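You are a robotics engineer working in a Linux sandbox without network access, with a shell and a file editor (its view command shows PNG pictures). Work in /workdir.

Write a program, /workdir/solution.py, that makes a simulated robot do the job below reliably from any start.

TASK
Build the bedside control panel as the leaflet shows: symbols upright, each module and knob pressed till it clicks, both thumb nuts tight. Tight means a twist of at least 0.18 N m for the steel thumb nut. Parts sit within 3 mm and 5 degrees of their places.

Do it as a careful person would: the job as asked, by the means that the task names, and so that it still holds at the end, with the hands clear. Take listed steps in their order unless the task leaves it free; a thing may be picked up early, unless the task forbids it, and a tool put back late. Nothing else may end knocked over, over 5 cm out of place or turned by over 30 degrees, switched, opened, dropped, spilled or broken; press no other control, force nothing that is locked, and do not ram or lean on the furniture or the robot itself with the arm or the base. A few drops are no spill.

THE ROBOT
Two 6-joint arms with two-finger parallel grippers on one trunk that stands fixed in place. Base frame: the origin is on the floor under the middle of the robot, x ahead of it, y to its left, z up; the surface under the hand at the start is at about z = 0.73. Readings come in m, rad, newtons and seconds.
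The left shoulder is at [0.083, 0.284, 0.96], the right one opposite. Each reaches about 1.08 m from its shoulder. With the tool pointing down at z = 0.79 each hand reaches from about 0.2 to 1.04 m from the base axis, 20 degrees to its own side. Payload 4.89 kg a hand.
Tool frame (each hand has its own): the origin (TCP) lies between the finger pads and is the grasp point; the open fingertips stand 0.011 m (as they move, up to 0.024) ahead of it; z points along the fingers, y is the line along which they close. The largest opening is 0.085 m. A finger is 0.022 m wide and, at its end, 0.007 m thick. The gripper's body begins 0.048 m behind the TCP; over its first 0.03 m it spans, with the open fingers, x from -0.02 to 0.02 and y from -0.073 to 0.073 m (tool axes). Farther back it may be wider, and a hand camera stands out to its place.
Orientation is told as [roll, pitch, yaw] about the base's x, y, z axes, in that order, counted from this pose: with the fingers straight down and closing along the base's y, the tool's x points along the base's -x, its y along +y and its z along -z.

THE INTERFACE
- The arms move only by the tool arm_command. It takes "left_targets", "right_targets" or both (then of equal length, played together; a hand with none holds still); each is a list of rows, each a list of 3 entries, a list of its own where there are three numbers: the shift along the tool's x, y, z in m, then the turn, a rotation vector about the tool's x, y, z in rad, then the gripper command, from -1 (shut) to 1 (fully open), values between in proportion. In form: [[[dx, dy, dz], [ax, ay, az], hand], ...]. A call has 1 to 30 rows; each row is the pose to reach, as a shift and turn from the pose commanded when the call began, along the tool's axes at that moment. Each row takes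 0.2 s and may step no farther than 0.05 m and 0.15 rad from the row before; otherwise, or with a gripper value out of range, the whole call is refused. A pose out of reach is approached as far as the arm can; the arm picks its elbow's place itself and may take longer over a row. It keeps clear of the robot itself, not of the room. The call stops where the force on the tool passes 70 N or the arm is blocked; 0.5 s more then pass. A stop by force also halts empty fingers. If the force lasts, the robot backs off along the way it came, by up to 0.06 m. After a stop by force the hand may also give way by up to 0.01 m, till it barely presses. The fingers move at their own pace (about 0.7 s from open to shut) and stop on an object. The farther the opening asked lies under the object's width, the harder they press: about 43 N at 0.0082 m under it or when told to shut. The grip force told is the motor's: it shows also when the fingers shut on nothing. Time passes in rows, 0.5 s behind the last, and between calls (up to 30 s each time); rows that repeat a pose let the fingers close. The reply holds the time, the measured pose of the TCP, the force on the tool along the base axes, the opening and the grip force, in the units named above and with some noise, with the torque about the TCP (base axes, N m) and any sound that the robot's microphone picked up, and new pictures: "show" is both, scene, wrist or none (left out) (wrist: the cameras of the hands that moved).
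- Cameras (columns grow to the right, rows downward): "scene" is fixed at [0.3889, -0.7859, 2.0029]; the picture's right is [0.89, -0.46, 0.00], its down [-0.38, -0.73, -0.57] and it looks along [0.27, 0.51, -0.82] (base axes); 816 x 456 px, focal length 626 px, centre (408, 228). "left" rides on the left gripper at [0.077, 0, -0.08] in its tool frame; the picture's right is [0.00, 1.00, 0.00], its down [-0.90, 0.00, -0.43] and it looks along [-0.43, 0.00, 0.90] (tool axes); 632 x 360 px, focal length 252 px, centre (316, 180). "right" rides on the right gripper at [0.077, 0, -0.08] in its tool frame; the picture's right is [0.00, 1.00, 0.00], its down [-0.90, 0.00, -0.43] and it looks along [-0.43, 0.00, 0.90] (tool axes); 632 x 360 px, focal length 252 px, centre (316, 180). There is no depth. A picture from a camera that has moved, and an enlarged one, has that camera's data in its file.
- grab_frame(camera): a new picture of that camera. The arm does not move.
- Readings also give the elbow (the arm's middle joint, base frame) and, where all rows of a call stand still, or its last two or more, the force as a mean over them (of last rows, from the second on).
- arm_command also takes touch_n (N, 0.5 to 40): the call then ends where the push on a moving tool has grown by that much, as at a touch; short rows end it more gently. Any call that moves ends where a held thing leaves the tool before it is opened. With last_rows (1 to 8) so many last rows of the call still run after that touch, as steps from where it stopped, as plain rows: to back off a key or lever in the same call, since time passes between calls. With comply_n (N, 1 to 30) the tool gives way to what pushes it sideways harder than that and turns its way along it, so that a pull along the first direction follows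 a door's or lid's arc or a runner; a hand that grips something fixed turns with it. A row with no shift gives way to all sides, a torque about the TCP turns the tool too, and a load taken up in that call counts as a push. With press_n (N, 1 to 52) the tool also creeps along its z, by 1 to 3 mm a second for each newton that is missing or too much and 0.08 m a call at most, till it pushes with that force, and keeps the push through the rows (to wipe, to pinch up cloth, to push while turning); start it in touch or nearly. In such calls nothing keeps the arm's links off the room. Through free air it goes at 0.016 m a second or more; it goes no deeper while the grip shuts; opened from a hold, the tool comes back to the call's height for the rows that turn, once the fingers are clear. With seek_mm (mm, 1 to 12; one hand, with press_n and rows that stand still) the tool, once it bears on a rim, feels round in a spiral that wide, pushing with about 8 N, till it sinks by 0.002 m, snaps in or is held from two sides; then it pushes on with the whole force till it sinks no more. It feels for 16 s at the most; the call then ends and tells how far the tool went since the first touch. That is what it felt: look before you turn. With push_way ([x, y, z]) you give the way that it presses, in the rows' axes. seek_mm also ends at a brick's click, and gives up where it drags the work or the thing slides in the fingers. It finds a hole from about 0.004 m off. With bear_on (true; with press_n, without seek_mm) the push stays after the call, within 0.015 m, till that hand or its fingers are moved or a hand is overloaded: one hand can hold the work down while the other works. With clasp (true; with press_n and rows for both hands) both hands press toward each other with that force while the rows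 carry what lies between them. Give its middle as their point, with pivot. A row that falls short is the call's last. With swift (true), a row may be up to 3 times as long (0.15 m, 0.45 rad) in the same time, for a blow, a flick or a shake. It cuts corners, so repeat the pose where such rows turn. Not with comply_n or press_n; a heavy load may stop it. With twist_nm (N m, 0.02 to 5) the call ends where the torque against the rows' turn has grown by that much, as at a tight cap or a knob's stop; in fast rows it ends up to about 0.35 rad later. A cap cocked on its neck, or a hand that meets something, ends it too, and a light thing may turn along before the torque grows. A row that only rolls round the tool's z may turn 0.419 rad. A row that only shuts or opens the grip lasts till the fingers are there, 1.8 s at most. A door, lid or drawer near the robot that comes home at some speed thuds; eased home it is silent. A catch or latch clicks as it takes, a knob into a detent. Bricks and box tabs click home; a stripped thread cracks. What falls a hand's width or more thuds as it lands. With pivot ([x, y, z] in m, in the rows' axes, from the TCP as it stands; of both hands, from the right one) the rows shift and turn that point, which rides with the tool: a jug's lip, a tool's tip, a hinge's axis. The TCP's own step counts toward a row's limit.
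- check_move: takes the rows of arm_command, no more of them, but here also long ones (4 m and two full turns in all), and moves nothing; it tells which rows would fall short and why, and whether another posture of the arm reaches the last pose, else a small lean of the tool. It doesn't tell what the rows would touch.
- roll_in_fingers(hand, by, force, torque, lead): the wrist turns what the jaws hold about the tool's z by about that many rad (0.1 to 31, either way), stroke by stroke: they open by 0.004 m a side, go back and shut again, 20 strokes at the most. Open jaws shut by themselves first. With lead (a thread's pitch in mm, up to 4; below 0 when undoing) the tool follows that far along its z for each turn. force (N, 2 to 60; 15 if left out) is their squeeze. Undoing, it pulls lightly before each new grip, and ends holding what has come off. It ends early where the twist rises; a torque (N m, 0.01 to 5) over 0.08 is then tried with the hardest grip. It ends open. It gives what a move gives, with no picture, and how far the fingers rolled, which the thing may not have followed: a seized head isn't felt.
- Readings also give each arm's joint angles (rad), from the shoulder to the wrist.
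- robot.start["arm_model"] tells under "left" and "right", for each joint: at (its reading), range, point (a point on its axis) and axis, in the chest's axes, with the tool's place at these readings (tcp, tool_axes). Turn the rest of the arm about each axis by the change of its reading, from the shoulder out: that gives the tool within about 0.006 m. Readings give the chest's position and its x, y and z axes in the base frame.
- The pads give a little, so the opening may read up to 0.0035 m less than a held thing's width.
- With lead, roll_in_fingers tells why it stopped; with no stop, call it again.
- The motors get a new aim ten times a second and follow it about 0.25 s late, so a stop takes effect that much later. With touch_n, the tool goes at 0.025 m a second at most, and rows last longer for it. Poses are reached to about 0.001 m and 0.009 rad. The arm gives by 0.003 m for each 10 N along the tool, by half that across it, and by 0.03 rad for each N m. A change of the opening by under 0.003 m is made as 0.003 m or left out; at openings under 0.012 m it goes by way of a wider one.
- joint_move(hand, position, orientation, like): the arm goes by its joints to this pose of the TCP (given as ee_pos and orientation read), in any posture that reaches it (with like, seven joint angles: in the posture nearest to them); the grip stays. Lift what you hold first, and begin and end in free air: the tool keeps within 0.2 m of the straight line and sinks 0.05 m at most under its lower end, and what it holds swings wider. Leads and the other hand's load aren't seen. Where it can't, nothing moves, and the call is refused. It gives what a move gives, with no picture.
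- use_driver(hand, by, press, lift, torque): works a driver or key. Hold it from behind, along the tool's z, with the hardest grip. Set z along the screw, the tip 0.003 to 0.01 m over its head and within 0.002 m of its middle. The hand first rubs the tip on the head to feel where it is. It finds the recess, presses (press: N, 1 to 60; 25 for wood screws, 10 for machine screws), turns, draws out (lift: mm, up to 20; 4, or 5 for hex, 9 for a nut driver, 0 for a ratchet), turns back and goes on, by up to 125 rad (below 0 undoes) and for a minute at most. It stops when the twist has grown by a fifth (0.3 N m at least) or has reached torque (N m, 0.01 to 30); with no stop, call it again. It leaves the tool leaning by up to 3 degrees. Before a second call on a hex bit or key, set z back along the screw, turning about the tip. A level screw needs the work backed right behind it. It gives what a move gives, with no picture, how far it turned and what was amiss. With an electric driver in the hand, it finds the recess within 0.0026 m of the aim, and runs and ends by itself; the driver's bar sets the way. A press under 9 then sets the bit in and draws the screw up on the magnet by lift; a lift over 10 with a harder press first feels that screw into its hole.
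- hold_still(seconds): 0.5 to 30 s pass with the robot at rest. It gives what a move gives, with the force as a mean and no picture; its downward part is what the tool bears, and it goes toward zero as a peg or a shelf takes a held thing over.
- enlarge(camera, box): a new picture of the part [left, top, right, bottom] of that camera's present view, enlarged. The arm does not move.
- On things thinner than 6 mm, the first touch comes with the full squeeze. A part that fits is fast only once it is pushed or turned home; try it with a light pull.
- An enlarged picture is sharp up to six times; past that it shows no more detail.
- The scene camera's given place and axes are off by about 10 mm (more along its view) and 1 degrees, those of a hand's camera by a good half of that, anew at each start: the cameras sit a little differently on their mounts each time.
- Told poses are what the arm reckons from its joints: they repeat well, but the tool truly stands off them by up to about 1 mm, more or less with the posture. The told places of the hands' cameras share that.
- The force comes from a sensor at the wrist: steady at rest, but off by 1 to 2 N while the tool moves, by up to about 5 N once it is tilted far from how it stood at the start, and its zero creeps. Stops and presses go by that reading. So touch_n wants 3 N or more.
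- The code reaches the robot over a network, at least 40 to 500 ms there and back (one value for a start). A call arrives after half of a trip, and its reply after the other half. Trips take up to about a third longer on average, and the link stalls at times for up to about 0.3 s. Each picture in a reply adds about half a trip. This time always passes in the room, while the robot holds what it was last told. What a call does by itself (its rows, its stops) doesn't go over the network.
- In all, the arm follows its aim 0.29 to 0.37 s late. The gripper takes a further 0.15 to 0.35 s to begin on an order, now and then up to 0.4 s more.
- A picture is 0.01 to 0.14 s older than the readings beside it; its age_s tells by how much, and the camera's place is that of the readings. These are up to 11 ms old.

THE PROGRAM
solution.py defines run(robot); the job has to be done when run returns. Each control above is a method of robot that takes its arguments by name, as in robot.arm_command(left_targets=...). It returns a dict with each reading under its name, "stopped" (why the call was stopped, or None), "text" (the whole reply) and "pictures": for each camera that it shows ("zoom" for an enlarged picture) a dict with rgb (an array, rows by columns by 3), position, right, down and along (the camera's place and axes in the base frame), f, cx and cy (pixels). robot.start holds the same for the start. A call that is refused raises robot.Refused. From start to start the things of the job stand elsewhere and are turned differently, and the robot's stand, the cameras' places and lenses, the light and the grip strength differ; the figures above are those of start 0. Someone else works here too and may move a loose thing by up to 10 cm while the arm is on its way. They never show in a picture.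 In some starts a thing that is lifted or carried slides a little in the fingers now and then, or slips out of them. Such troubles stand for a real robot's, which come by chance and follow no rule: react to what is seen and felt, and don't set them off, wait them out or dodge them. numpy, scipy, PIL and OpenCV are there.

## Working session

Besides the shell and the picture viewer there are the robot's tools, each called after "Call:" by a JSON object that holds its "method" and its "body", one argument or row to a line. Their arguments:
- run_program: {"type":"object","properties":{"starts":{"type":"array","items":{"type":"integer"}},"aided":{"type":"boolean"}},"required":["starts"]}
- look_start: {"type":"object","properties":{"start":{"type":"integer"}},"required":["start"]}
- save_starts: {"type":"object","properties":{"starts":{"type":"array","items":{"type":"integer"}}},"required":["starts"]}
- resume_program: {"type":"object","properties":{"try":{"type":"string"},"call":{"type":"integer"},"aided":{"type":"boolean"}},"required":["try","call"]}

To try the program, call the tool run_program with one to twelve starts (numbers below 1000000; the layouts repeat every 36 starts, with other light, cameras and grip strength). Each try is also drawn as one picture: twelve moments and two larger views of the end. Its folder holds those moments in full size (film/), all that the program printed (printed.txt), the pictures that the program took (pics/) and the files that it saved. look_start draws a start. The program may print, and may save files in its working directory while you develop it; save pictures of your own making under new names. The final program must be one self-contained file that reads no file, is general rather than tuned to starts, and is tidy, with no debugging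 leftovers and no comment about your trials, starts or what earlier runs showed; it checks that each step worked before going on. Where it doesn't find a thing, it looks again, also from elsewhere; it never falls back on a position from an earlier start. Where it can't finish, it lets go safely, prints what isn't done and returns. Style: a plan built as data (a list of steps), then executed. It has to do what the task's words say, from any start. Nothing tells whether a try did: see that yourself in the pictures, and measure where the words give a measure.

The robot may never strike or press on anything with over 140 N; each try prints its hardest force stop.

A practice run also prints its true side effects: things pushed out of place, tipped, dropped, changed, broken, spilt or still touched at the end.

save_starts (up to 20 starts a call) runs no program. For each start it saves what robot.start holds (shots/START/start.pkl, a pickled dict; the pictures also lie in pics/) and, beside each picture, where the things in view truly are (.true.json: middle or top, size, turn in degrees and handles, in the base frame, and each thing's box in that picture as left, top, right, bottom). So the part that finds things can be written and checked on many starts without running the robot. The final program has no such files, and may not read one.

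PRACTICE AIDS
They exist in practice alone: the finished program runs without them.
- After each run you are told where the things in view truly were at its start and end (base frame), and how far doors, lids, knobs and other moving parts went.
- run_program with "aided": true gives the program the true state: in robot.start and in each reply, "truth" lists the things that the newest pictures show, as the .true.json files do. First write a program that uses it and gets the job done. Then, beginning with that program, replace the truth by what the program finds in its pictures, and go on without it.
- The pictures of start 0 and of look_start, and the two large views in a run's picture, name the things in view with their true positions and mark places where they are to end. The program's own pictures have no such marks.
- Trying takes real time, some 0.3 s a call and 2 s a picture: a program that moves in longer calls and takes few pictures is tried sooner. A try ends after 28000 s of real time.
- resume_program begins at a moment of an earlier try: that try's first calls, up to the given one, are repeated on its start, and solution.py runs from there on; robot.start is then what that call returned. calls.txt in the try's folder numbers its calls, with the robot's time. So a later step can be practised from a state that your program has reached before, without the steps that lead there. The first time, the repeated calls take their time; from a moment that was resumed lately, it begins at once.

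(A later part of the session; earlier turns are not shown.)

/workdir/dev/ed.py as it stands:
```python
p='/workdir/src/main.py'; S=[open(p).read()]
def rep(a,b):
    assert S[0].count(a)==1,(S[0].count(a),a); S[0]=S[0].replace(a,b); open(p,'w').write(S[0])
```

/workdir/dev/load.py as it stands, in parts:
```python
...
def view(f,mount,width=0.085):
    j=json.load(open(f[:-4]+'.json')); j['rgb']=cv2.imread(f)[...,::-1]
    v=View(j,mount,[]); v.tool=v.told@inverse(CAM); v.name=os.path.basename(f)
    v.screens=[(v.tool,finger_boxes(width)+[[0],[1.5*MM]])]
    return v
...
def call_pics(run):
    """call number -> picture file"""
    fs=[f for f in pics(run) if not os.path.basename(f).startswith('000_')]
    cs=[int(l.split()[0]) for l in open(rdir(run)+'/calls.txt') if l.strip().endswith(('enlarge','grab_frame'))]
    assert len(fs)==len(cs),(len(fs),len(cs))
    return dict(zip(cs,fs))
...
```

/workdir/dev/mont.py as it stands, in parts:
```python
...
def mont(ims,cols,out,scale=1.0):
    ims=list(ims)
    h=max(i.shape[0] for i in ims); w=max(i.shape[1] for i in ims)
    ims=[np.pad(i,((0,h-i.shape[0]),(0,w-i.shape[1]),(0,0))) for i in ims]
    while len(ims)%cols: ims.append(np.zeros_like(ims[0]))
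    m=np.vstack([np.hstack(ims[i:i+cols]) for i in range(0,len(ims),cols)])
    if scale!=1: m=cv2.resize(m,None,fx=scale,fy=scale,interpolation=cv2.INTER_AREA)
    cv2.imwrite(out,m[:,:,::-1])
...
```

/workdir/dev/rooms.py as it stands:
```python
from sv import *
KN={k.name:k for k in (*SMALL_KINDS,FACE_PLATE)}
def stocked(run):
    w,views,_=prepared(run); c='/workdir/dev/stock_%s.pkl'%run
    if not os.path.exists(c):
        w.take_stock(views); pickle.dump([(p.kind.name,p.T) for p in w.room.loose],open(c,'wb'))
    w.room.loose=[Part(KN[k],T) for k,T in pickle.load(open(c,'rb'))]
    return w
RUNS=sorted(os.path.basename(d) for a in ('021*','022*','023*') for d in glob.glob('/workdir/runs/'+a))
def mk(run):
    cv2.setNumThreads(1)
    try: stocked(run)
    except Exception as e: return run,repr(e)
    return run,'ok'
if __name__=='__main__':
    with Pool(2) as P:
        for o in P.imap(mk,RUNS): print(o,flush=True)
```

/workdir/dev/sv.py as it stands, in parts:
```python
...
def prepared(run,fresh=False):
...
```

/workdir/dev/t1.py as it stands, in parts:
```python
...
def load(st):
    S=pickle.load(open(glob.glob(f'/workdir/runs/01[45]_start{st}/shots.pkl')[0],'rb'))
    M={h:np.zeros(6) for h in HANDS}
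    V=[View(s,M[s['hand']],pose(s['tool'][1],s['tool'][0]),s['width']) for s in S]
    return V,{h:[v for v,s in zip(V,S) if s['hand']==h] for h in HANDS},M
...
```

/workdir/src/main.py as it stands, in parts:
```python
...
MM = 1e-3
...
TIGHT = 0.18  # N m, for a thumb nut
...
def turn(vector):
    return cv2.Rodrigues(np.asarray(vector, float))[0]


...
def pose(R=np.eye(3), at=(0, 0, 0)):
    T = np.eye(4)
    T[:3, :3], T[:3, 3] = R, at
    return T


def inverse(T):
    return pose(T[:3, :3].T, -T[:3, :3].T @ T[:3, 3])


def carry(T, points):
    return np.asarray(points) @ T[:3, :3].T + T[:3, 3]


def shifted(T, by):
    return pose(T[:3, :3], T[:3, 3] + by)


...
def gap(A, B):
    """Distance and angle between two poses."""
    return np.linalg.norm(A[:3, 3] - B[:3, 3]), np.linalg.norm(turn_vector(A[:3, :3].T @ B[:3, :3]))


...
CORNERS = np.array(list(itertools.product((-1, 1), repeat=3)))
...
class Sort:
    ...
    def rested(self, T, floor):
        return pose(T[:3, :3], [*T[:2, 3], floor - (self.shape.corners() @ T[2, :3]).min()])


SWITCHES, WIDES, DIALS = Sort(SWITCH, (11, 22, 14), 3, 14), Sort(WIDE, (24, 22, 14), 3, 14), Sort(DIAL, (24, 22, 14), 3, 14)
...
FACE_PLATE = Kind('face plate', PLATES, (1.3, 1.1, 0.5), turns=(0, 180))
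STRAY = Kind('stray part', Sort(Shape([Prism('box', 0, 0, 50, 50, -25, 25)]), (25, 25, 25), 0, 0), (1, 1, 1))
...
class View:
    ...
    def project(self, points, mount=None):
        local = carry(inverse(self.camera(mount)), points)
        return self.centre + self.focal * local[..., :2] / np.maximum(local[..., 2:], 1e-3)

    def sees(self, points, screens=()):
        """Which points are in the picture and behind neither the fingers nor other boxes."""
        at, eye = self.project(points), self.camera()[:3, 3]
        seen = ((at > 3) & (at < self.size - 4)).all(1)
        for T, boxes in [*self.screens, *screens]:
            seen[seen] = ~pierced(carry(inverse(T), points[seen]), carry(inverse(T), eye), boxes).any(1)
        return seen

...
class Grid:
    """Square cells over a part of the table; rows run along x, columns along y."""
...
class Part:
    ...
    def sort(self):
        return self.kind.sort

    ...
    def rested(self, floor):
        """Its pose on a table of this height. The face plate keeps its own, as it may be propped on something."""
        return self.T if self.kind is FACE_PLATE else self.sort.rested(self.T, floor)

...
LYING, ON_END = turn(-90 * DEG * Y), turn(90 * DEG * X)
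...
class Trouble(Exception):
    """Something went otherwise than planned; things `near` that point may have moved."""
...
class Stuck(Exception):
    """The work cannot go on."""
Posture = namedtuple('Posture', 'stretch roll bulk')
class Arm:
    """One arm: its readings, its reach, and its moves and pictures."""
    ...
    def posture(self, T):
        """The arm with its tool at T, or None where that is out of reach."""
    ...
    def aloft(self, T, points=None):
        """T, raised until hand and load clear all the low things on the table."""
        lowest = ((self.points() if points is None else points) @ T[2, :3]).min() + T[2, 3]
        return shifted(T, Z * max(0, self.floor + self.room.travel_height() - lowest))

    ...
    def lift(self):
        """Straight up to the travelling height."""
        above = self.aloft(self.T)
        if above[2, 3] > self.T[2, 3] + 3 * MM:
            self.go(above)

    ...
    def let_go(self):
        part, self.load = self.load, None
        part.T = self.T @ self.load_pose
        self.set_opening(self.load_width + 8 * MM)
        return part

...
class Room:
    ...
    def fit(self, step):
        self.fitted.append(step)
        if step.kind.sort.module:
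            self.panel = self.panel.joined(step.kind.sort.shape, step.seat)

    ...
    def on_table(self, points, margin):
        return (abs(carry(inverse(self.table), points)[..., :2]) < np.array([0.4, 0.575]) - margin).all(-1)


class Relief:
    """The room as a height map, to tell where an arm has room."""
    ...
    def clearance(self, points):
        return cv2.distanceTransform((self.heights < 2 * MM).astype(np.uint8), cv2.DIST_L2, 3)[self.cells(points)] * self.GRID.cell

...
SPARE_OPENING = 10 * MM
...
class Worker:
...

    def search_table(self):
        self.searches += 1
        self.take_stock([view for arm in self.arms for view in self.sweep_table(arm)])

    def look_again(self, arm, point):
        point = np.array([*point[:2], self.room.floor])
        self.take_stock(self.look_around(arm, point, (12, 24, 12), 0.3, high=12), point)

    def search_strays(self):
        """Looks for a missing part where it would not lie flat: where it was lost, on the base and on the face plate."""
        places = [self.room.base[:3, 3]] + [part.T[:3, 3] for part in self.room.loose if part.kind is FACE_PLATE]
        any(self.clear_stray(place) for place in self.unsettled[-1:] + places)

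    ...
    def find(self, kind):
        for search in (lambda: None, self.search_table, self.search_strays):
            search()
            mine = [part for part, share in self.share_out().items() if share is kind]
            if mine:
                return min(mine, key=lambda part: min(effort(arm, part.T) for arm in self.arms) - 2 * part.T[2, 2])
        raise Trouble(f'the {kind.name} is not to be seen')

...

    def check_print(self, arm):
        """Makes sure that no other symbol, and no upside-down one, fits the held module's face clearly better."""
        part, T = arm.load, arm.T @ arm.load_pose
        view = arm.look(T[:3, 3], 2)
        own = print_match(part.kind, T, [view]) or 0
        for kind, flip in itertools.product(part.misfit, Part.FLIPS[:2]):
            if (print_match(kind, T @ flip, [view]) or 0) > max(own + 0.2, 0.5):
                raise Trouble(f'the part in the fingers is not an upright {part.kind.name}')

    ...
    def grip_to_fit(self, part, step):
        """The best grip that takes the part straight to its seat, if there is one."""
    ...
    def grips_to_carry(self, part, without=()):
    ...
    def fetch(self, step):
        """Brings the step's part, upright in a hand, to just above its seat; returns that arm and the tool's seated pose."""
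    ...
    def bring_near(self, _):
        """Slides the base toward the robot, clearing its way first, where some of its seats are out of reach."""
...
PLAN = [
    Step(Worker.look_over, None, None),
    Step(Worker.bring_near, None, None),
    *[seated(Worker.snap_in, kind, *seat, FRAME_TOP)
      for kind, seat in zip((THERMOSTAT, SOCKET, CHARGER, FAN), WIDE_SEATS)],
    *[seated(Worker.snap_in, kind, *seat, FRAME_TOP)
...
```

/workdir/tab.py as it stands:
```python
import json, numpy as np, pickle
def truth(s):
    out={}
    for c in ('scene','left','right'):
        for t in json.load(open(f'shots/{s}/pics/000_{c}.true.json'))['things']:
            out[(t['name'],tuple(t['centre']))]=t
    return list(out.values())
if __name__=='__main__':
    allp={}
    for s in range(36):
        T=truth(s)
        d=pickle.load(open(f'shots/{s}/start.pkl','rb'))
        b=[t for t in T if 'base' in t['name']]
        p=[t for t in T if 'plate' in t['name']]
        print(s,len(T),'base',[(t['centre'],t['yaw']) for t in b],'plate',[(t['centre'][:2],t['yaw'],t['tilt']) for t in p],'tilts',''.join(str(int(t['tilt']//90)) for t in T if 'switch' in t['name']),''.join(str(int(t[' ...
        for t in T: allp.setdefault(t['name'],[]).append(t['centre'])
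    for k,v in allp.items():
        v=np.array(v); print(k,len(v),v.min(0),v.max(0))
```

```bash
cd /workdir/dev; export OMP_NUM_THREADS=1 OPENBLAS_NUM_THREADS=1; for s in 164 165 169; do grep -h 'leant on' ../runs/033_start$s/log.txt | sed 's/stopped in.*measured one//' | cut -c1-200 | awk 'NR<4 || NR%6==0'; done; cat > t36.py <<'E'
from rooms import *
for run,name,k in (('033_start164','maid call switch',11),('033_start165','master switch',8),('033_start169','thermostat module',2)):
    w=stocked(run); room=w.room
    print(run,'table',room.table[:2,3].round(3),math.degrees(math.atan2(room.table[1,0],room.table[0,0])))
    p=next(p for p in room.loose if p.kind.name==name); arm=w.arms[0]
    gs=[w.grip_to_fit(p,PLAN[2])] if k==2 else w.grips_to_carry(p)[:3]
    for g in gs:
        T=g.arm.aloft(p.T@g.hold); P=g.arm.posture(T)
        j=P.bulk.reshape(5,-1,3).mean(1); print(g.arm.side,round(g.cost,1),T[:3,3].round(3),T[:3,2].round(2),'joints y',j[:,1].round(3),'fe',j[-1].round(3))
E
python t36.py
```

```text
[309 677]     l {} [0.6893, 0.3263, 0.8224] F [0.2, -0.4, -1.2] Tz -0.03 w 0.0551   ['the left forearm leant on something, up to 55 N', 'hardest press of base, trunk or arm so far: 55 N']
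[310 679]     l {} [0.6893, 0.3147, 0.8218] F [0.0, -0.6, -1.2] Tz -0.01 w 0.0551   ['the left forearm leant on something, up to 79 N', 'hardest press of base, trunk or arm so far: 78 N']
[318 712]     l {} [0.6924, 0.3274, 0.8263] F [-0.2, -0.6, -1.6] Tz 0.01 w 0.0545   ['the left forearm leant on something, up to 47 N', 'hardest press of base, trunk or arm so far: 78 N']
[328 742]     l {} [0.6929, 0.3272, 0.826] F [0.1, 0.0, -1.4] Tz -0.01 w 0.0545   ['the left forearm leant on something, up to 80 N', 'hardest press of base, trunk or arm so far: 79 N']
[354 832]     l {} [0.6919, 0.3274, 0.8264] F [0.3, -0.2, -0.9] Tz -0.02 w 0.0539   ['the left forearm leant on something, up to 52 N', 'hardest press of base, trunk or arm so far: 81 N']
[373 894]     l {} [0.6917, 0.3287, 0.8251] F [-0.1, -0.2, -1.0] Tz -0.01 w 0.0539   ['the left forearm leant on something, up to 41 N', 'hardest press of base, trunk or arm so far: 81 N']
[394 966]     l {'touch_n': 6} [0.6914, 0.3286, 0.821] F [-1.6, -4.2, -2.3] Tz -0.03 w 0.0539   ['the left forearm leant on something, up to 74 N', 'hardest press of base, trunk or arm so far: 81 N']
[414 1033]     l {'touch_n': 6} [0.6921, 0.328, 0.8203] F [-0.6, -3.1, -2.9] Tz -0.06 w 0.0539   ['the left forearm leant on something, up to 76 N', 'hardest press of base, trunk or arm so far: 81 N']
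[205 538]     l {} [0.8113, 0.2362, 0.8254] F [0.3, 3.7, -0.1] Tz 0.23 w 0.0525   ['the left forearm leant on something, up to 92 N']
[206 541]     l {} [0.8046, 0.2272, 0.9386] F [0.3, -1.0, -0.4] Tz 0.0 w 0.0853   ['the left forearm leant on something, up to 23 N']
[213 569]     l {} [0.817, 0.237, 0.8423] F [0.1, 3.4, -0.3] Tz 0.2 w 0.0544   ['the left forearm leant on something, up to 62 N', 'hardest press of base, trunk or arm so far: 51 N']
[237 652]     l {} [0.8173, 0.2376, 0.8415] F [0.4, 3.3, -0.6] Tz 0.18 w 0.0544   ['the left forearm leant on something, up to 67 N', 'hardest press of base, trunk or arm so far: 60 N']
[277 789]     l {} [0.8214, 0.2463, 0.8443] F [-1.8, 2.7, 0.1] Tz 0.26 w 0.0544   ['the left forearm leant on something, up to 76 N', 'hardest press of base, trunk or arm so far: 77 N']
[60 128]     l {} [0.7418, 0.4383, 0.8306] F [-0.2, 0.5, -0.2] Tz 0.0 w 0.0543   ['the left forearm leant on something, up to 37 N']
[69 168]     l {} [0.7638, 0.4381, 0.8194] F [-0.1, 0.2, -0.3] Tz 0.0 w 0.0543   ['the left forearm leant on something, up to 20 N']
[71 172]     l {'touch_n': 6} [0.7654, 0.4381, 0.7703] F [-0.4, 0.5, -0.4] Tz 0.01 w 0.0543   ['the left forearm leant on something, up to 51 N', 'hardest press of base, trunk or arm so far: 44 N']
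[74 176]     l {} [0.763, 0.4379, 0.8396] F [0.2, 0.2, -1.1] Tz -0.01 w 0.0445   ['the left forearm leant on something, up to 15 N', 'hardest press of base, trunk or arm so far: 44 N']
033_start164 table [ 0.71  -0.064] 0.0
left 2.8 [0.693 0.333 0.814] [-0.2  -0.46 -0.87] joints y [0.444 0.433 0.422 0.487 0.552] fe [0.618 0.552 1.056]
left 3.0 [0.693 0.333 0.814] [-0.2  -0.46 -0.87] joints y [0.444 0.433 0.422 0.487 0.552] fe [0.618 0.552 1.056]
left 6.3 [0.689 0.324 0.81 ] [ 0. -0. -1.] joints y [0.324 0.321 0.318 0.384 0.451] fe [0.581 0.451 1.052]
033_start165 table [ 0.612 -0.064] 0.0
left 1.0 [0.827 0.253 0.815] [-0.38 -0.47 -0.79] joints y [0.368 0.364 0.36  0.426 0.492] fe [0.819 0.492 1.055]
left 1.2 [0.827 0.253 0.815] [-0.38 -0.47 -0.79] joints y [0.368 0.364 0.36  0.426 0.492] fe [0.819 0.492 1.055]
left 1.3 [0.825 0.251 0.815] [-0.31 -0.39 -0.87] joints y [0.345 0.342 0.339 0.405 0.472] fe [0.799 0.472 1.061]
033_start169 table [ 0.71  -0.064] 0.0
left 1.7 [0.765 0.44  0.809] [ 0.  0. -1.] joints y [0.44  0.429 0.418 0.483 0.548] fe [0.638 0.548 1.051]
```

View /workdir/runs/033_start164/film/10_941s.png

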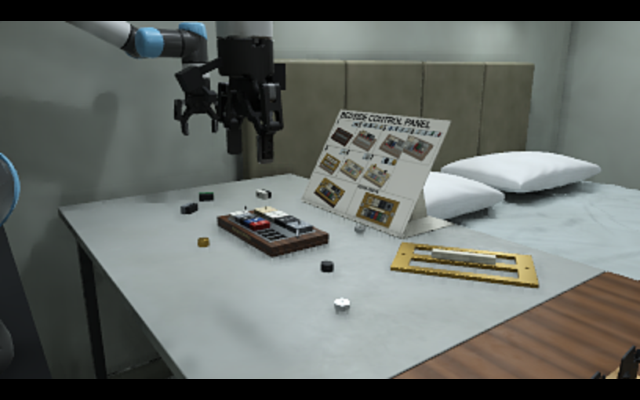

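```bash
cd /workdir; ls runs/033_start165/film; python - <<'E'
import cv2,glob,numpy as np
fs=sorted(glob.glob('runs/033_start165/film/*.png'))
ims=[cv2.imread(f) for f in fs[8:11]]+[cv2.resize(cv2.imread('runs/033_start165/pics/000_scene.png'),(640,400))]
cv2.imwrite('v/m.png',np.vstack([np.hstack(ims[:2]),np.hstack(ims[2:])]))
E
ls runs/033_start165/pics | head -8
```

```text
00_0s.png
01_26s.png
02_55s.png
03_86s.png
04_115s.png
05_163s.png
06_250s.png
07_334s.png
08_416s.png
09_515s.png
10_687s.png
11_850s.png
000_left.json
000_left.png
000_right.json
000_right.png
000_scene.json
000_scene.png
003_left.json
003_left.png
```

View /workdir/v/m.png

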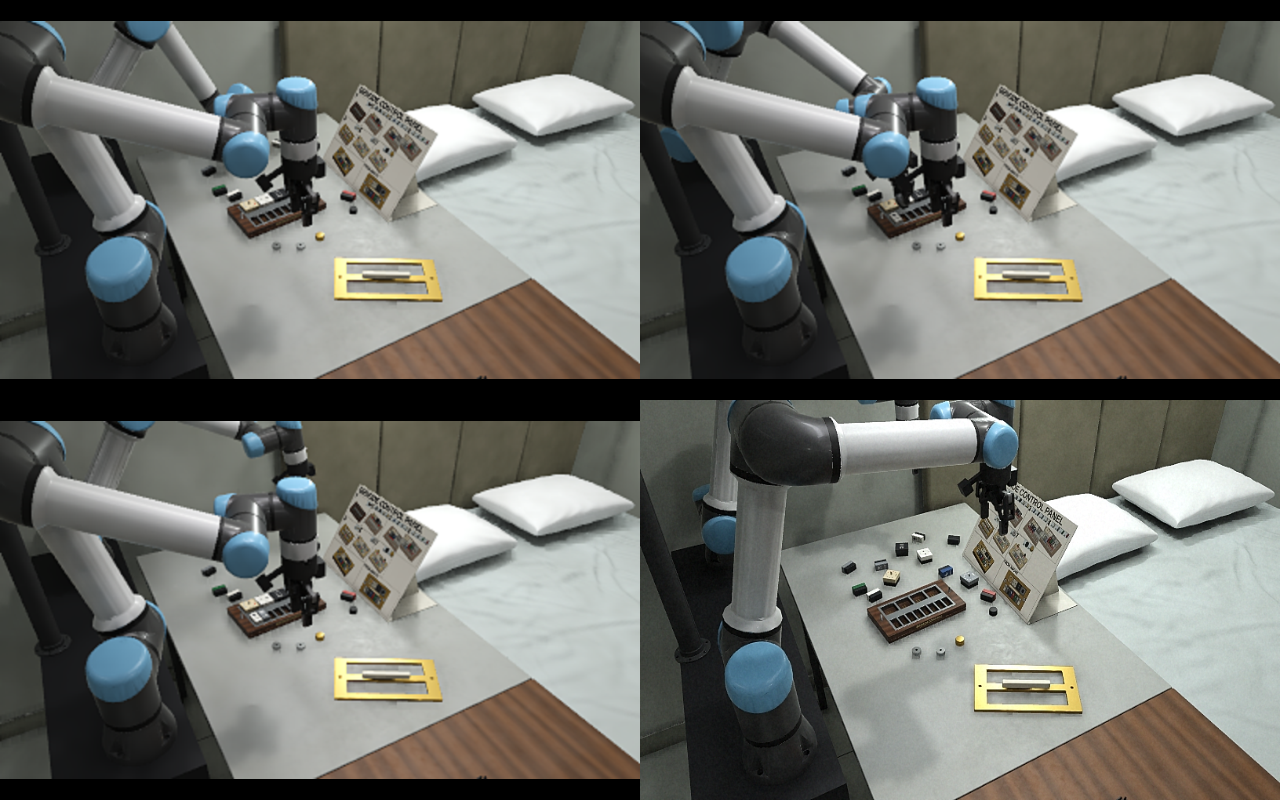

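```bash
cd /workdir/dev; export OMP_NUM_THREADS=1 OPENBLAS_NUM_THREADS=1; cat > t37.py <<'E'
from sv import *
ims=[]
for run in ('033_start165','033_start164','022_start113','022_start116','021_start1','022_start111'):
    w,views,_=prepared(run); T=w.room.table; print(run,T[:2,3].round(3))
    lines=[((0.15,.595,-.3),(0.15,.595,.45),(255,0,0)),((0.15,.595,0),(0.9,.595,0),(255,0,0)),((0.15,.665,-.3),(0.15,.665,.45),(0,255,0)),((-.6,.665,-.73),(.2,.665,-.73),(0,255,255)),((-.4,.575,0),(.4,.575,0),(255,255,0))]
    vs=sorted(views,key=lambda v:-v.sees(carry(T,np.linspace((.15,.6,-.05),(.15,.6,.3),20))).sum())[:2]
    for v in vs:
        im=(255*(v.pixels/255)**.7).astype(np.uint8)
        for a,b,c in lines:
            P=carry(T,np.linspace(a,b,40))
            for u in v.project(P[v.sees(P)]): cv2.circle(im,tuple(int(x) for x in u),1,c,-1)
        ims.append(im)
mont(ims,3,'/workdir/v/m.png',0.8)
E
python t37.py
```

```text
033_start165 [ 0.612 -0.064]
033_start164 [ 0.71  -0.064]
022_start113 [ 0.864 -0.015]
022_start116 [ 0.808 -0.071]
021_start1 [0.864 0.034]
022_start111 [ 0.759 -0.015]
```

View /workdir/v/m.png

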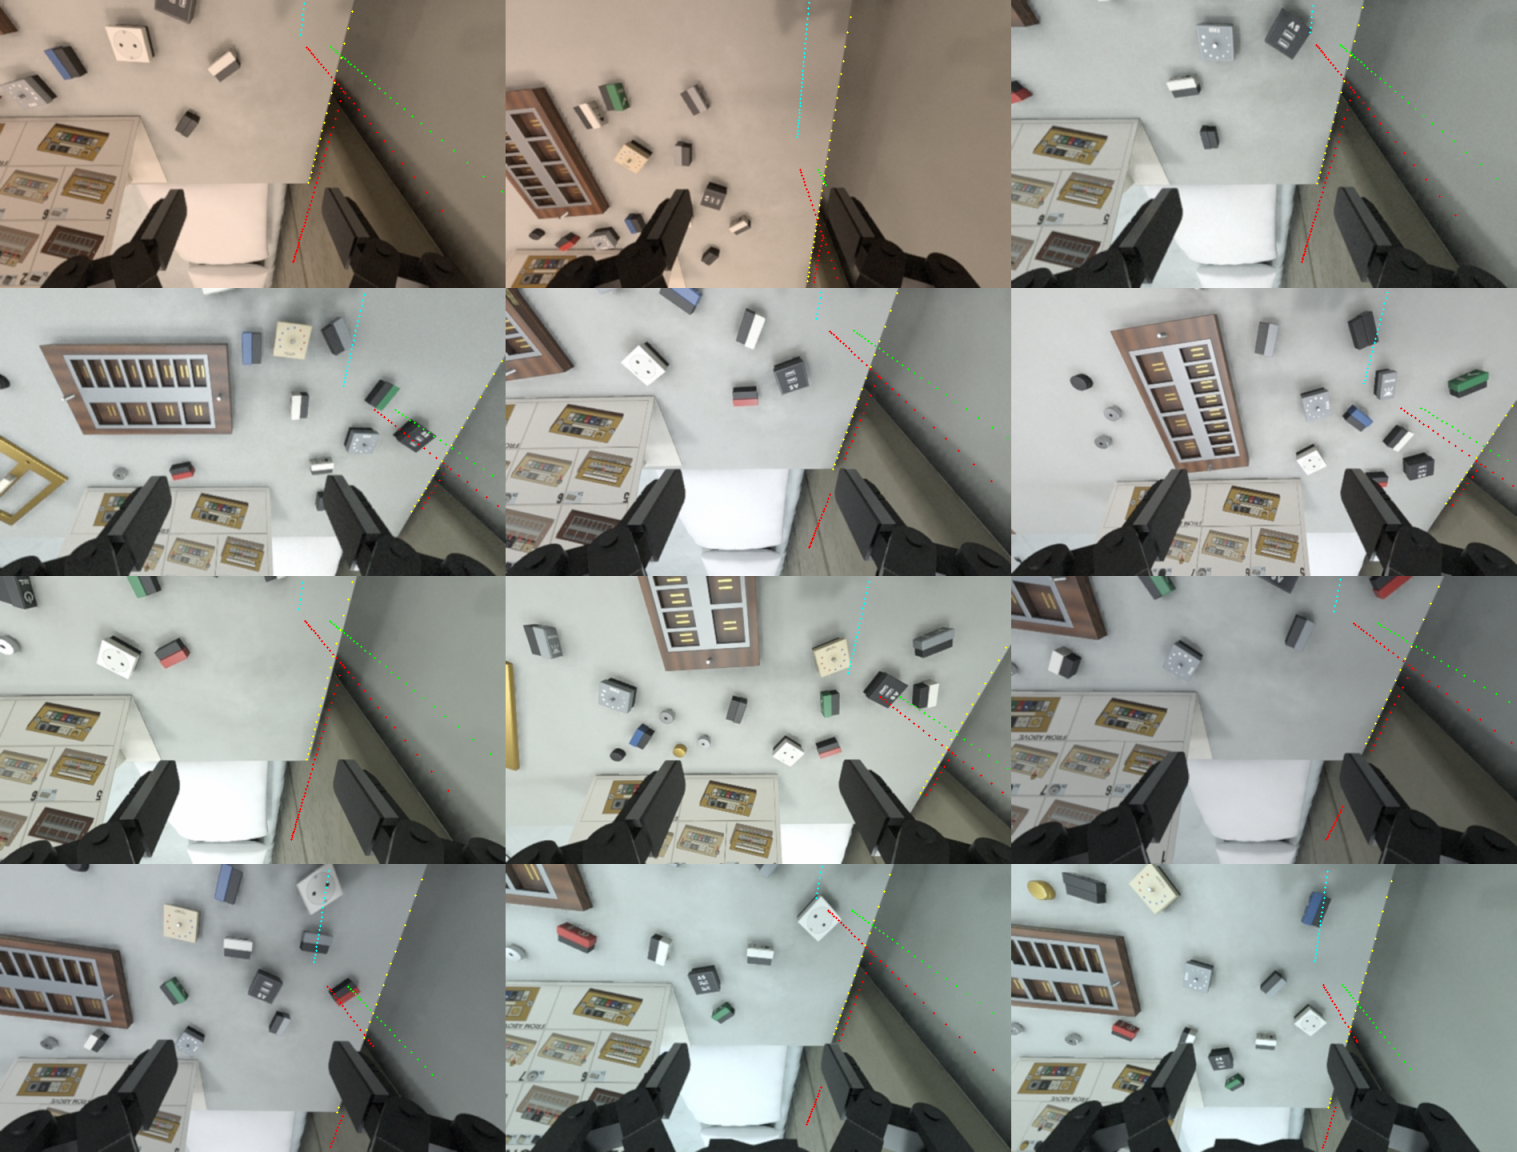

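```bash
cd /workdir; sed -n '/^\[7[6-9] /,/^\[89 /p' runs/033_start158/log.txt | cut -c1-200 | head -24; echo; sed -n '/^\[16[3-9] /,/^\[18[5-9] /p' runs/033_start162/log.txt | cut -c1-200 | head -44;  echo; sed -n '/^\[16[5-9] /,/^\[17[7-9] /p' runs/033_start163/log.txt | cut -c1-200 | head -20; echo; sed -n '/STEP lay_on/,/STEP screw/p' runs/033_start167/log.txt | cut -c1-260 | head -70
```

```text
[79 174]    inspect WIDE sup 0.88 d [ 0.1 -0.9 -0.2] w [ 0.  -0.  -0.6] (0.7338 0.3745 0.7429)
[79 174]    read True socket module (0.7338 0.3745 0.7429) up[0 0 1] sup 0.87 [-1.5, 5.2]
[80 179]     l {'touch_n': 6} [0.7338, 0.3752, 0.7682] F [0.1, -0.2, -0.1] Tz 0.02 w 0.0545   
[80 179]     lower from [  0.3  -1.3 -50.7] short 0.3 off [-0.   0.7] 0.2 deg
[81 180]     l {} [0.7338, 0.3752, 0.7682] F [0.0, 0.0, -0.1] Tz 0.02 w 0.0   
[82 182]     l {} [0.7338, 0.3752, 0.7682] F [0.4, -0.2, 0.0] Tz 0.01 w 0.0541   
[82 182] TROUBLE the fingers missed the socket module (0.7338 0.3745 0.7429) 
[90 199] stock 16 cpu 45
[90 199]       charger module (0.6277 0.2622 0.7420) up[0 0 1] sup 0.88 [-3.0, 8.4]
[90 199]       reading lamp switch (0.7040 0.1926 0.7399) up[-1  0  0] sup 0.81 [4.4, 8.3]
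[90 199]       socket module (0.7746 0.4611 0.7430) up[0 0 1] sup 0.91 [-4.5, 4.5]
[92 210]    inspect WIDE sup 0.92 d [ 0.1 -0.6  0.1] w [-0.  0.  1.] (0.7748 0.4605 0.7432)
[92 210]    read True socket module (0.7747 0.4605 0.7432) up[0 0 1] sup 0.90 [-1.1, 5.4]
[93 215]     l {'touch_n': 6} [0.7739, 0.4594, 0.7588] F [0.0, 0.1, 0.2] Tz 0.01 w 0.0541   
[93 215]     lower from [  0.5  -0.5 -61.5] short -0.3 off [0.4 0.6] 0.3 deg
[94 217]     l {} [0.7739, 0.4593, 0.759] F [-0.3, 0.2, 0.6] Tz 0.01 w 0.0446   
[95 218]   picked socket module left cost 0.1 hold z [ 0.13  0.   -0.99] y [-0. -1. -0.] up [0. 0. 1.]
[97 220]    measure_load WIDE sup 0.85 d [ 0.2 -0.2  0.9] w [-0.1 -1.2 -0.2] (0.7497 0.3250 0.8124)
[97 220]    measure_load WIDE sup 0.85 d [ 0.2 -0.2  0.9] w [-0.1 -1.2 -0.2] (0.7497 0.3250 0.8124)
[97 220]    measure_load WIDE sup 0.85 d [ 0.2 -0.2  0.8] w [-0.1 -1.1 -0.2] (0.7497 0.3251 0.8125)
[97 220]    measure_load WIDE sup 0.85 d [ 0.2 -0.2  0.8] w [-0.1 -1.1 -0.2] (0.7497 0.3251 0.8125)
[97 220]    measure_load WIDE sup 0.85 d [ 0.2 -0.2  0.8] w [-0.1 -1.1 -0.2] (0.7497 0.3251 0.8125)
[98 225]     l {'touch_n': 4} [0.7493, 0.324, 0.7598] F [0.1, 0.7, 1.5] Tz 0.0 w 0.0446 stopped in row 19 (left hand): the force on the tool changed by as much as was asked; the commanded pose now lie
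[98 225]     lower from [  0.   -0.3 -73.4] short 4.1 off [0.4 0.6] 0.4 deg

[164 322]    sits SWITCH sup 0.84 d [ 0.4  0.3 -3.4] w [ 0.2 -0.1 -0. ] (0.5296 0.0054 0.7556)
[164 322] STEP snap_in ceiling light switch cpu 41 mem 234
[168 334]    inspect SWITCH sup 0.87 d [ 0.2 -0.3  0.3] w [-0.  -0.  -0.1] (0.3713 0.0863 0.7397)
[168 334]    read True ceiling light switch (0.3713 0.0863 0.7397) up[1 0 0] sup 0.84 [5.5, 9.5]
[169 339]     r {'touch_n': 6} [0.3809, 0.0846, 0.7565] F [-0.4, 1.5, 0.4] Tz 0.11 w 0.0552   
[169 339]     lower from [ -0.5  -0.9 -67.3] short 0.2 off [ 0.1 -0.2] 0.3 deg
[170 341]     r {} [0.3809, 0.0846, 0.7565] F [-0.1, 1.3, 0.1] Tz 0.11 w 0.0444   
[171 342]   picked ceiling light switch right cost 1.7 hold z [-0.87  0.   -0.5 ] y [0. 1. 0.] up [-0.  0.  1.]
[173 346]    measure_load SWITCH sup 0.96 d [-0.1 -0.5 -0.9] w [ 0.6  3.7 -0.4] (0.3750 -0.1246 0.8139)
[173 346]    measure_load SWITCH sup 0.96 d [-0.1 -0.5 -0.9] w [ 0.6  3.7 -0.4] (0.3750 -0.1246 0.8139)
[173 346]    measure_load SWITCH sup 0.95 d [-0.3 -0.6 -1.3] w [ 0.3  4.  -0.4] (0.3749 -0.1245 0.8143)
[173 346]    measure_load SWITCH sup 0.96 d [-0.1 -0.5 -1. ] w [ 0.6  3.8 -0.4] (0.3750 -0.1246 0.8140)
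[173 346]    measure_load SWITCH sup 0.96 d [-0.1 -0.5 -1. ] w [ 0.6  3.8 -0.4] (0.3750 -0.1246 0.8139)
[174 349]     r {'touch_n': 4} [0.359, -0.1222, 0.782] F [0.8, 0.3, -1.0] Tz -0.12 w 0.0444   ["right hand out of reach, approached as far as the arm can: row 10 (row 10: the arm would meet the robot'
[174 349]     lower from [  0.6  -0.3 -74.4] short 33.6 off [-0.2  0.3] 0.4 deg
[174 349] TROUBLE something is in the way under the ceiling light switch (0.3750 -0.1250 0.7424) 
[181 361] stock 11 cpu 68
[181 361]       ceiling light switch (0.4311 0.0487 0.7395) up[1 0 0] sup 0.92 [2.6, 6.0]
[183 389]    measure_load SWITCH sup 0.94 d [0.2 0.4 2.2] w [ 0.1 -0.5 -0.3] (0.3755 -0.0737 0.8088)
[183 389]    measure_load SWITCH sup 0.95 d [0.2 0.4 2.2] w [ 0.  -0.5 -0.3] (0.3755 -0.0737 0.8088)
[183 389]    measure_load SWITCH sup 0.94 d [1.8 0.5 1.7] w [ 0.1 -0.1 -0.5] (0.3741 -0.0728 0.8094)
[183 389]    measure_load SWITCH sup 0.94 d [1.8 0.5 1.7] w [ 0.1 -0.2 -0.5] (0.3741 -0.0729 0.8094)
[183 389]    measure_load SWITCH sup 0.94 d [1.6 0.4 1.8] w [ 0.1 -0.3 -0.5] (0.3743 -0.0730 0.8093)
[184 394]     r {'touch_n': 4} [0.3665, -0.0704, 0.7578] F [0.3, -0.1, 0.1] Tz -0.01 w 0.0444 stopped in row 20 (right hand): the force on the tool changed by as much as was asked; the commanded pose 
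[184 394]     lower from [ -0.3  -1.2 -73.3] short 4.0 off [-0.1 -0.1] 0.5 deg
[185 395]     r {} [0.3665, -0.0704, 0.7578] F [0.2, -0.2, -0.5] Tz -0.01 w 0.0524   

[165 338]    sits SWITCH sup 0.76 d [ 0.   0.5 -3.4] w [ 0.1 -0.1  0.4] (0.7499 0.0277 0.7561)
[165 338] STEP snap_in ceiling light switch cpu 41 mem 233
[167 342]    inspect SWITCH sup 0.95 d [ 0.5 -0.1  0.5] w [0.  0.  0.3] (0.7113 0.2589 0.7403)
[167 342]    read True ceiling light switch (0.7113 0.2589 0.7403) up[1 0 0] sup 0.95 [-2.3, 8.2]
[168 347]     l {'touch_n': 6} [0.6974, 0.2601, 0.7558] F [1.0, -1.5, -1.3] Tz 0.17 w 0.0551   
[168 347]     lower from [  1.3  -0.4 -66.9] short 0.1 off [1.4 0. ] 0.1 deg
[169 349]     l {} [0.6974, 0.2601, 0.7557] F [1.0, -1.4, -1.2] Tz 0.16 w 0.0   
[170 351]     l {} [0.6974, 0.2601, 0.7558] F [1.1, -1.4, -1.3] Tz 0.16 w 0.0541   
[170 351] TROUBLE the fingers missed the ceiling light switch (0.7113 0.2589 0.7403) 
[178 368] stock 12 cpu 64

[339 828] STEP lay_on face plate cpu 48 mem 234
[342 835]    inspect PLATE sup 0.92 d [ 0.3  0.3 -0.2] w [-0. -0. -0.] (0.6699 -0.3913 0.7291)
[342 835]    read True face plate (0.6699 -0.3913 0.7291) up[0 0 1] sup 1.00 [0.0]
[343 840]     r {'touch_n': 6} [0.67, -0.3913, 0.7694] F [-0.6, 0.1, 3.4] Tz -0.01 w 0.0231   
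[343 840]     lower from [  0.1   0.1 -54.6] short 0.2 off [ 0.1 -0. ] 0.3 deg
[344 842]     r {} [0.67, -0.3913, 0.7694] F [-3.4, 0.4, 9.9] Tz -0.06 w 0.0129   
[345 844]   picked face plate right cost 0.2 hold z [-0. -0. -1.] y [0. 1. 0.] up [0. 0. 1.]
[347 848]    measure_base PANEL sup 0.87 d [0.5 0.1 0.2] w [-0. -0.  0.] (0.6793 0.0161 0.7285)
[348 848]    measure_load PLATE sup 0.94 d [-0.2 -0.6  0.4] w [0.2 0.5 0.1] (0.6808 0.0167 0.7987)
[348 848]    measure_load PLATE sup 0.94 d [-0.2 -0.6  0.4] w [0.2 0.5 0.1] (0.6808 0.0167 0.7987)
[348 848]    measure_load PLATE sup 0.94 d [ 1.4 -0.6  0.4] w [0.2 0.5 0.1] (0.6809 0.0151 0.7987)
[348 848]    measure_load PLATE sup 0.94 d [ 1.4 -0.6  0.4] w [0.2 0.6 0.1] (0.6809 0.0151 0.7987)
[348 848]    measure_load PLATE sup 0.94 d [ 1.4 -0.6  0.4] w [0.2 0.6 0.2] (0.6809 0.0151 0.7987)
[349 853]     r {'touch_n': 6} [0.6791, 0.0162, 0.82] F [-0.1, 0.9, 0.8] Tz 0.01 w 0.0129 stopped in row 11 (right hand): the force on the tool changed by as much as was asked; the commanded pose now lies on the row's line, as far along as the tool got  
[349 853]     lower from [ -1.3  -0.9 -21.3] short 1.9 off [0.2 0.5] 0.3 deg
[350 855]     r {'touch_n': 5} [0.6786, 0.0161, 0.802] F [-0.6, 0.6, 1.0] Tz 0.0 w 0.0129 stopped in row 7 (right hand): the force on the tool changed by as much as was asked; the commanded pose now lies on the row's line, as far along as the tool got  
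[350 855]     lower from [ -0.2  -0.5 -27.9] short 9.9 off [-0.3  0.4] 0.3 deg
[351 861]     r {'press_n': 12, 'seek_mm': 3} [0.6789, 0.0186, 0.8018] F [0.2, -1.5, 1.2] Tz 0.01 w 0.0133 stopped in row 3 (right hand): it sank and bears again, or is held from two sides; the commanded pose is now the measured one  ['the right tool went sinc
[351 861] TROUBLE the face plate did not go down None 
[354 866]    measure_load PLATE sup 0.91 d [ 0.1 -0.   6. ] w [ 0.5 -0.4 -0.2] (0.6502 -0.3748 0.7918)
[354 866]    measure_load PLATE sup 0.91 d [-0.1 -0.   6. ] w [ 0.5 -0.3 -0.2] (0.6502 -0.3746 0.7918)
[354 866]    measure_load PLATE sup 0.93 d [0.6 0.  6. ] w [ 0.5 -0.4 -0.2] (0.6502 -0.3753 0.7919)
[354 866]    measure_load PLATE sup 0.93 d [ 0.6 -0.   6. ] w [ 0.5 -0.4 -0.2] (0.6502 -0.3753 0.7919)
[354 866]    measure_load PLATE sup 0.93 d [-0.9 -0.   6.1] w [ 0.5 -0.2 -0.1] (0.6502 -0.3738 0.7917)
[355 872]     r {'touch_n': 4} [0.6503, -0.3748, 0.7759] F [-0.3, 0.6, 1.1] Tz -0.01 w 0.0129 stopped in row 19 (right hand): the force on the tool changed by as much as was asked; the commanded pose now lies on the row's line, as far along as the tool got  
[355 872]     lower from [  0.2   0.3 -67.9] short 5.3 off [0.3 0.1] 0.2 deg
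[356 874]     r {} [0.6503, -0.3748, 0.7761] F [-0.5, 0.6, 3.1] Tz -0.01 w 0.0203   
[357 875]   set down (0.6500 -0.3750 0.7280)
[359 878]    inspect PLATE sup 0.92 d [ 0.5 -1.2  0.8] w [-0.   0.   0.1] (0.6510 -0.3762 0.7288)
[359 878]    read True face plate (0.6510 -0.3762 0.7288) up[0 0 1] sup 1.00 [0.0]
[360 883]     r {'touch_n': 6} [0.6512, -0.3765, 0.7693] F [-0.5, 0.5, 3.5] Tz 0.0 w 0.0234   
[360 883]     lower from [  0.4  -1.1 -53.1] short 0.4 off [ 0.2 -0.4] 0.2 deg
[361 885]     r {} [0.6511, -0.3765, 0.7693] F [-0.4, 0.5, 3.0] Tz 0.0 w 0.0129   
[362 886]   picked face plate right cost 0.0 hold z [-0. -0. -1.] y [0. 1. 0.] up [0. 0. 1.]
[364 890]    measure_base PANEL sup 0.84 d [0.2 0.1 0.4] w [-0.  -0.  -0.1] (0.6794 0.0162 0.7287)
[365 890]    measure_load PLATE sup 0.94 d [ 0.1 -0.6 -0.6] w [0.2 0.2 0.1] (0.6789 0.0163 0.7997)
[365 890]    measure_load PLATE sup 0.94 d [ 0.1 -0.6 -0.6] w [0.2 0.1 0.1] (0.6790 0.0163 0.7997)
[365 890]    measure_load PLATE sup 0.94 d [ 0.1 -0.6 -0.6] w [0.1 0.1 0.1] (0.6790 0.0163 0.7997)
[365 890]    measure_load PLATE sup 0.94 d [ 0.2 -0.6 -0.6] w [0.2 0.2 0.1] (0.6790 0.0163 0.7997)
[365 890]    measure_load PLATE sup 0.94 d [ 0.2 -0.6 -0.6] w [0.1 0.2 0.1] (0.6790 0.0163 0.7997)
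[366 895]     r {'touch_n': 6} [0.68, 0.0153, 0.8176] F [0.0, 0.5, 0.5] Tz 0.01 w 0.0129   
[366 895]     lower from [  0.7  -0.3 -22. ] short 0.0 off [ 1.  -0.4] 0.4 deg
[367 898]     r {'touch_n': 5} [0.6786, 0.0157, 0.7951] F [-0.4, 0.1, 1.5] Tz 0.01 w 0.0129 stopped in row 12 (right hand): the force on the tool changed by as much as was asked; the commanded pose now lies on the row's line, as far along as the tool got  
[367 898]     lower from [ -1.    0.4 -26. ] short 3.5 off [-0.4  0. ] 0.4 deg
[368 901]     r {'press_n': 12} [0.6789, 0.0159, 0.795] F [-3.4, -1.1, 10.8] Tz -0.03 w 0.0129   
[369 904]     r {} [0.6788, 0.0159, 0.795] F [-0.6, 0.4, 3.2] Tz 0.02 w 0.0203   
[371 905]    sits PLATE sup 0.89 d [-0.2  0.2 -6.1] w [ 0.  -0.1 -0.4] (0.6792 0.0164 0.7549)
[371 905] STEP screw_on steel thumb nut cpu 49 mem 234
```

```bash
cd /workdir; grep -h 'out of reach, approached' runs/0[23]*/log.txt | sed 's/F \[.*w 0\.[0-9]*//' | cut -c1-330 | head -20; grep -l 'out of reach, approached' runs/0[23]*/log.txt; cd dev; cat > t38.py <<'E'
from rooms import *
w,_,_=prepared('033_start162'); arm=w.arms[1]
for n in (173,183):
    v=view(call_pics('033_start162')[n],arm.mount); T=v.tool.copy()
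    T[2,3]=0.782 if n==173 else .7578
    P=arm.posture(T); j=P.bulk.reshape(5,-1,3).mean(1); print(T[:3,3].round(3),T[:3,2].round(2),T[:3,0].round(2),P.stretch,P.roll,j.round(3).tolist())
E
python t38.py
```

```text
[95 207]     l {'touch_n': 4} [0.2868, 0.0053, 0.7981]    ["left hand out of reach, approached as far as the arm can: row 7 (row 7: the arm would meet the robot's body; short by 0.005 m and 0.0 rad)"]
[174 349]     r {'touch_n': 4} [0.359, -0.1222, 0.782]    ["right hand out of reach, approached as far as the arm can: row 10 (row 10: the arm would meet the robot's body; short by 0.008 m and 0.0 rad)"]
runs/023_start121/log.txt
runs/033_start162/log.txt
[ 0.358 -0.122  0.782] [ 0.85 -0.15 -0.5 ] [ 0.5  -0.09  0.86] 0.26999588022429233 -2.382910357580702 [[0.152, -0.085, 0.904], [0.128, -0.116, 0.873], [0.104, -0.147, 0.841], [0.157, -0.188, 0.841], [0.209, -0.229, 0.841]]
[ 0.366 -0.069  0.758] [ 0.49 -0.26 -0.83] [-0.72  0.41 -0.55] 0.33684494547825716 1.3163517996377165 [[0.249, -0.006, 0.959], [0.216, -0.043, 0.952], [0.183, -0.08, 0.944], [0.233, -0.124, 0.944], [0.283, -0.168, 0.944]]
```

```bash
cd /workdir/dev; export OMP_NUM_THREADS=1 OPENBLAS_NUM_THREADS=1; python - <<'E'
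from ed import rep
rep('''    GRID = Grid((-0.1, -0.9), (1.5, 0.9), 2 * MM)
''','''    GRID = Grid((-0.1, -0.9), (1.5, 0.9), 2 * MM)
    # The wall and the bed's headboard beyond the table's left edge, as (middle, half size) in the table's frame.
    WALLS = np.array([[[0, 0.845, 0], [0.9, 0.2, 2]], [[0.66, 0.775, 0], [0.5, 0.2, 2]]])
''')
rep('''            boxes.append(carry(room.table, [0, 0.875, 0] + CORNERS * [0.9, 0.19, 2]))  # the wall at the table's left
''','''            boxes += [carry(room.table, middle + CORNERS * half) for middle, half in self.WALLS]
''')
rep('''(0.45, -0.42 * self.sign, 1.0)''','''(0.45, -0.37 * self.sign, 1.0)''')
rep('''        return Posture(stretch, roll, (joints[:, None] + 0.06 * self.BALL).reshape(-1, 3))
''','''        if joints[:, 0].min() < 0.16:  # the wrist would meet the trunk
            return None
        return Posture(stretch, roll, (joints[:, None] + 0.06 * self.BALL).reshape(-1, 3))
''')
rep('''        self.whole = robot.start''','''        self.balked = []  # poses that it failed to reach in the present step
        self.whole = robot.start''')
rep('''            if self.stopped:
                raise Trouble(f'the {self.side} arm was stopped ({self.stopped})', self.T)
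''','''            if self.stopped:
                self.balked.append(self.T)
                raise Trouble(f'the {self.side} arm was stopped ({self.stopped})', self.T)
''')
rep('''            raise Trouble(f'the {self.side} arm fell short')
''','''            self.balked.append(goal)
            raise Trouble(f'the {self.side} arm fell short')
''')
rep('''        return (1.5 * (heights < self.ample[cells]).any() + 30 * max(0, posture.stretch - 0.77)
                + 2 * max(0, abs(posture.roll) - 2.6))
''','''        failures = sum(distance < 0.1 and angle < 0.3 for distance, angle in (gap(T, other) for other in arm.balked))
        return (1.5 * (heights < self.ample[cells]).any() + 30 * max(0, posture.stretch - 0.77)
                + 2 * max(0, abs(posture.roll) - 2.6) + 5 * failures)
''')
rep('''        if arm.stopped and short > 3 * MM:
            raise''','''        if short > 3 * MM:
            arm.balked.append(arm.T)
            raise''')
rep('''                self.todo, self.carried_to, self.unsettled = self.todo[1:], None, []
''','''                self.todo, self.carried_to, self.unsettled = self.todo[1:], None, []
                for arm in self.arms:
                    arm.balked.clear()
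''')
rep('''            if min(twists[-2:]) > 2.2 * TIGHT:
''','''            if min(twists[-2:]) > 2.2 * TIGHT or max(twists[-2:]) < max(twists) - 0.05:  # enough, or the fingers slip
''')
E
cat > mc.py <<'E'
"""planner Monte-Carlo without robot: mc.py seeds mode runs..."""
from rooms import *
import main, time, io, contextlib
def command(self, rows, **o):
    s,w=rows[-1]; self.T=self.T@pose(turn(np.array(w,float)),s); self.stopped=None
    self.width=self.opening or (self.width-SPARE_OPENING if not self.load and self.was else self.width); self.was=self.opening
    self.ymax=max(getattr(self,'ymax',-9),0)
Arm.command=command
for n,r in (('inspect',True),('measure_load',None),('check_print',None),('measure_base',True),('sits',True),('look_again',None),('search_table',None),('search_strays',None),('clear_stray',False)):
    setattr(Worker,n,(lambda r:lambda *a,**k:r)(r))
_sd=Worker.set_down
def sd(self,arm,T):
    self.moves.append(arm.load.kind.name); 
    if arm.load.kind is STRAY: raise Stuck('stray grip used')
    _sd(self,arm,T)
Worker.set_down=sd
def scatter(w,rng,mode):
    for p in w.room.loose:
        if p.kind is FACE_PLATE or rng.random()>(.25 if mode==1 else .5): continue
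        for _ in range(30):
            T=shifted(p.T,turn(rng.uniform(0,6.3)*Z)@X*rng.uniform(.05,.1))
            R=T[:3,:3]
            if mode==2: R=[np.eye(3),LYING,LYING.T,ON_END,ON_END.T,np.diag([1.,-1,-1])][rng.choice([0,1,5] if p.sort.round else [0,1,2,3,4] if p.sort is DIALS else 6)]
            T=p.sort.rested(pose(turn(rng.uniform(0,6.3)*Z)@R,T[:3,3]),w.room.floor)
            pts=carry(T,p.sort.skin)
            if w.room.on_table(pts,.03).all() and Relief(w.room,[p]).clearance(pts).min()>.008: p.T=T; break
def job(a):
    run,seed,mode=a; cv2.setNumThreads(1); t=time.process_time()
    w=stocked(run); rng=np.random.default_rng(seed+int(run[-2:].strip('t'))); w.moves=[]
    if sorted(p.kind.name for p in w.room.loose)!=sorted(s.kind.name for s in PLAN[2:]): return '%s bad stock'%run
    for arm in w.arms: arm.T=arm.rest; arm.was=1
    if mode: scatter(w,rng,mode)
    out=''; w.todo=list(PLAN[1:]); counts=[]
    try:
        w.bring_near(None); w.todo=w.todo[1:]; counts.append(len(w.moves))
        while w.todo:
            step=w.todo[0]; n=len(w.moves); part=w.find(step.kind); at=part.T
            try:
                arm,goal=w.fetch(step); arm.T=goal; arm.let_go(); arm.lift()
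            except (Trouble,Stuck) as e:
                out+='\n    %s: %s at table %s up %s yaw %.0f moves %s'%(step.kind.name,e,carry(inverse(w.room.table),at[:3,3])[:2].round(3),np.rint(at[2,:3]),math.degrees(math.atan2(at[1,1],at[0,1])),w.moves[n:])
                if part in w.room.loose: w.room.loose.remove(part)
                for arm in w.arms: arm.load=None; arm.T=arm.rest; arm.opening=arm.width=.085
            counts.append(len(w.moves)-n); w.room.fit(step); w.todo=w.todo[1:]
    except (Trouble,Stuck) as e: out+='\n   FAIL %s'%e
    return '%s seed %d table %s shifts %s cpu %.0f%s'%(run,seed,w.room.table[:2,3].round(2),''.join(map(str,counts)),time.process_time()-t,out)
if __name__=='__main__':
    seeds,mode=eval(sys.argv[1]),int(sys.argv[2])
    runs=sorted(os.path.basename(d) for a in sys.argv[3:] for d in glob.glob('/workdir/runs/'+a))
    with Pool(2) as P:
        for o in P.imap(job,[(r,s,mode) for s in seeds for r in runs]): print(o,flush=True)
E
timeout 570 python mc.py '[0]' 0 '033*'
```

```text
033_start158 seed 0 table [ 0.61 -0.06] shifts 000001111111100000 cpu 41
033_start162 seed 0 table [ 0.61 -0.06] shifts 000002112111100000 cpu 25
033_start163 seed 0 table [ 0.81 -0.07] shifts 000011112122100001 cpu 40
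033_start164 seed 0 table [ 0.71 -0.06] shifts 000101121221100000 cpu 6
033_start165 seed 0 table [ 0.61 -0.06] shifts 000001121212100000 cpu 6
033_start167 seed 0 table [0.71 0.03] shifts 000001111111100000 cpu 43
033_start168 bad stock
033_start169 seed 0 table [ 0.71 -0.06] shifts 010001111212100000 cpu 6
033_start171 seed 0 table [ 0.82 -0.06] shifts 000102121111101100 cpu 38
033_start172 seed 0 table [ 0.76 -0.06] shifts 000012111111100000 cpu 38
```

```bash
cd /workdir/dev; export OMP_NUM_THREADS=1 OPENBLAS_NUM_THREADS=1; rm -f stock_021_start26.pkl stock_021_start5.pkl; timeout 570 python mc.py '[0]' 0 '021*[12]' '021*16' '021*35' '022*' '023*' '017*t0'
```

```text
017_start0 seed 0 table [ 0.81 -0.06] shifts 010001112112200001 cpu 24
021_start1 seed 0 table [0.86 0.03] shifts 000011111212100110 cpu 6
021_start16 seed 0 table [ 0.81 -0.06] shifts 001011122111200001 cpu 7
021_start2 seed 0 table [ 0.76 -0.07] shifts 001001222112200000 cpu 8
021_start22 seed 0 table [ 0.71 -0.06] shifts 000001211111100000 cpu 6
021_start32 seed 0 table [ 0.76 -0.07] shifts 000001111111200000 cpu 6
021_start35 seed 0 table [ 0.81 -0.06] shifts 011011111111200010 cpu 7
022_start111 seed 0 table [ 0.76 -0.02] shifts 001001211111101000 cpu 6
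022_start112 seed 0 table [ 0.71 -0.07] shifts 000001221211100000 cpu 7
022_start113 seed 0 table [ 0.86 -0.02] shifts 101100011211200000 cpu 6
022_start114 seed 0 table [ 0.61 -0.06] shifts 000001211211100000 cpu 5
022_start115 seed 0 table [ 0.81 -0.06] shifts 010001111222200000 cpu 6
022_start116 seed 0 table [ 0.81 -0.07] shifts 001001111211200111 cpu 7
022_start117 seed 0 table [ 0.7  -0.06] shifts 010002111112200000 cpu 6
022_start118 seed 0 table [ 0.81 -0.06] shifts 001111121111200000 cpu 8
023_start119 seed 0 table [ 0.81 -0.02] shifts 001101121111100000 cpu 6
023_start120 seed 0 table [ 0.81 -0.06] shifts 010101111111101010 cpu 6
023_start121 seed 0 table [ 0.61 -0.06] shifts 011001111121100000 cpu 8
023_start122 seed 0 table [ 0.61 -0.07] shifts 000001111111100000 cpu 7
023_start123 bad stock
023_start125 bad stock
```

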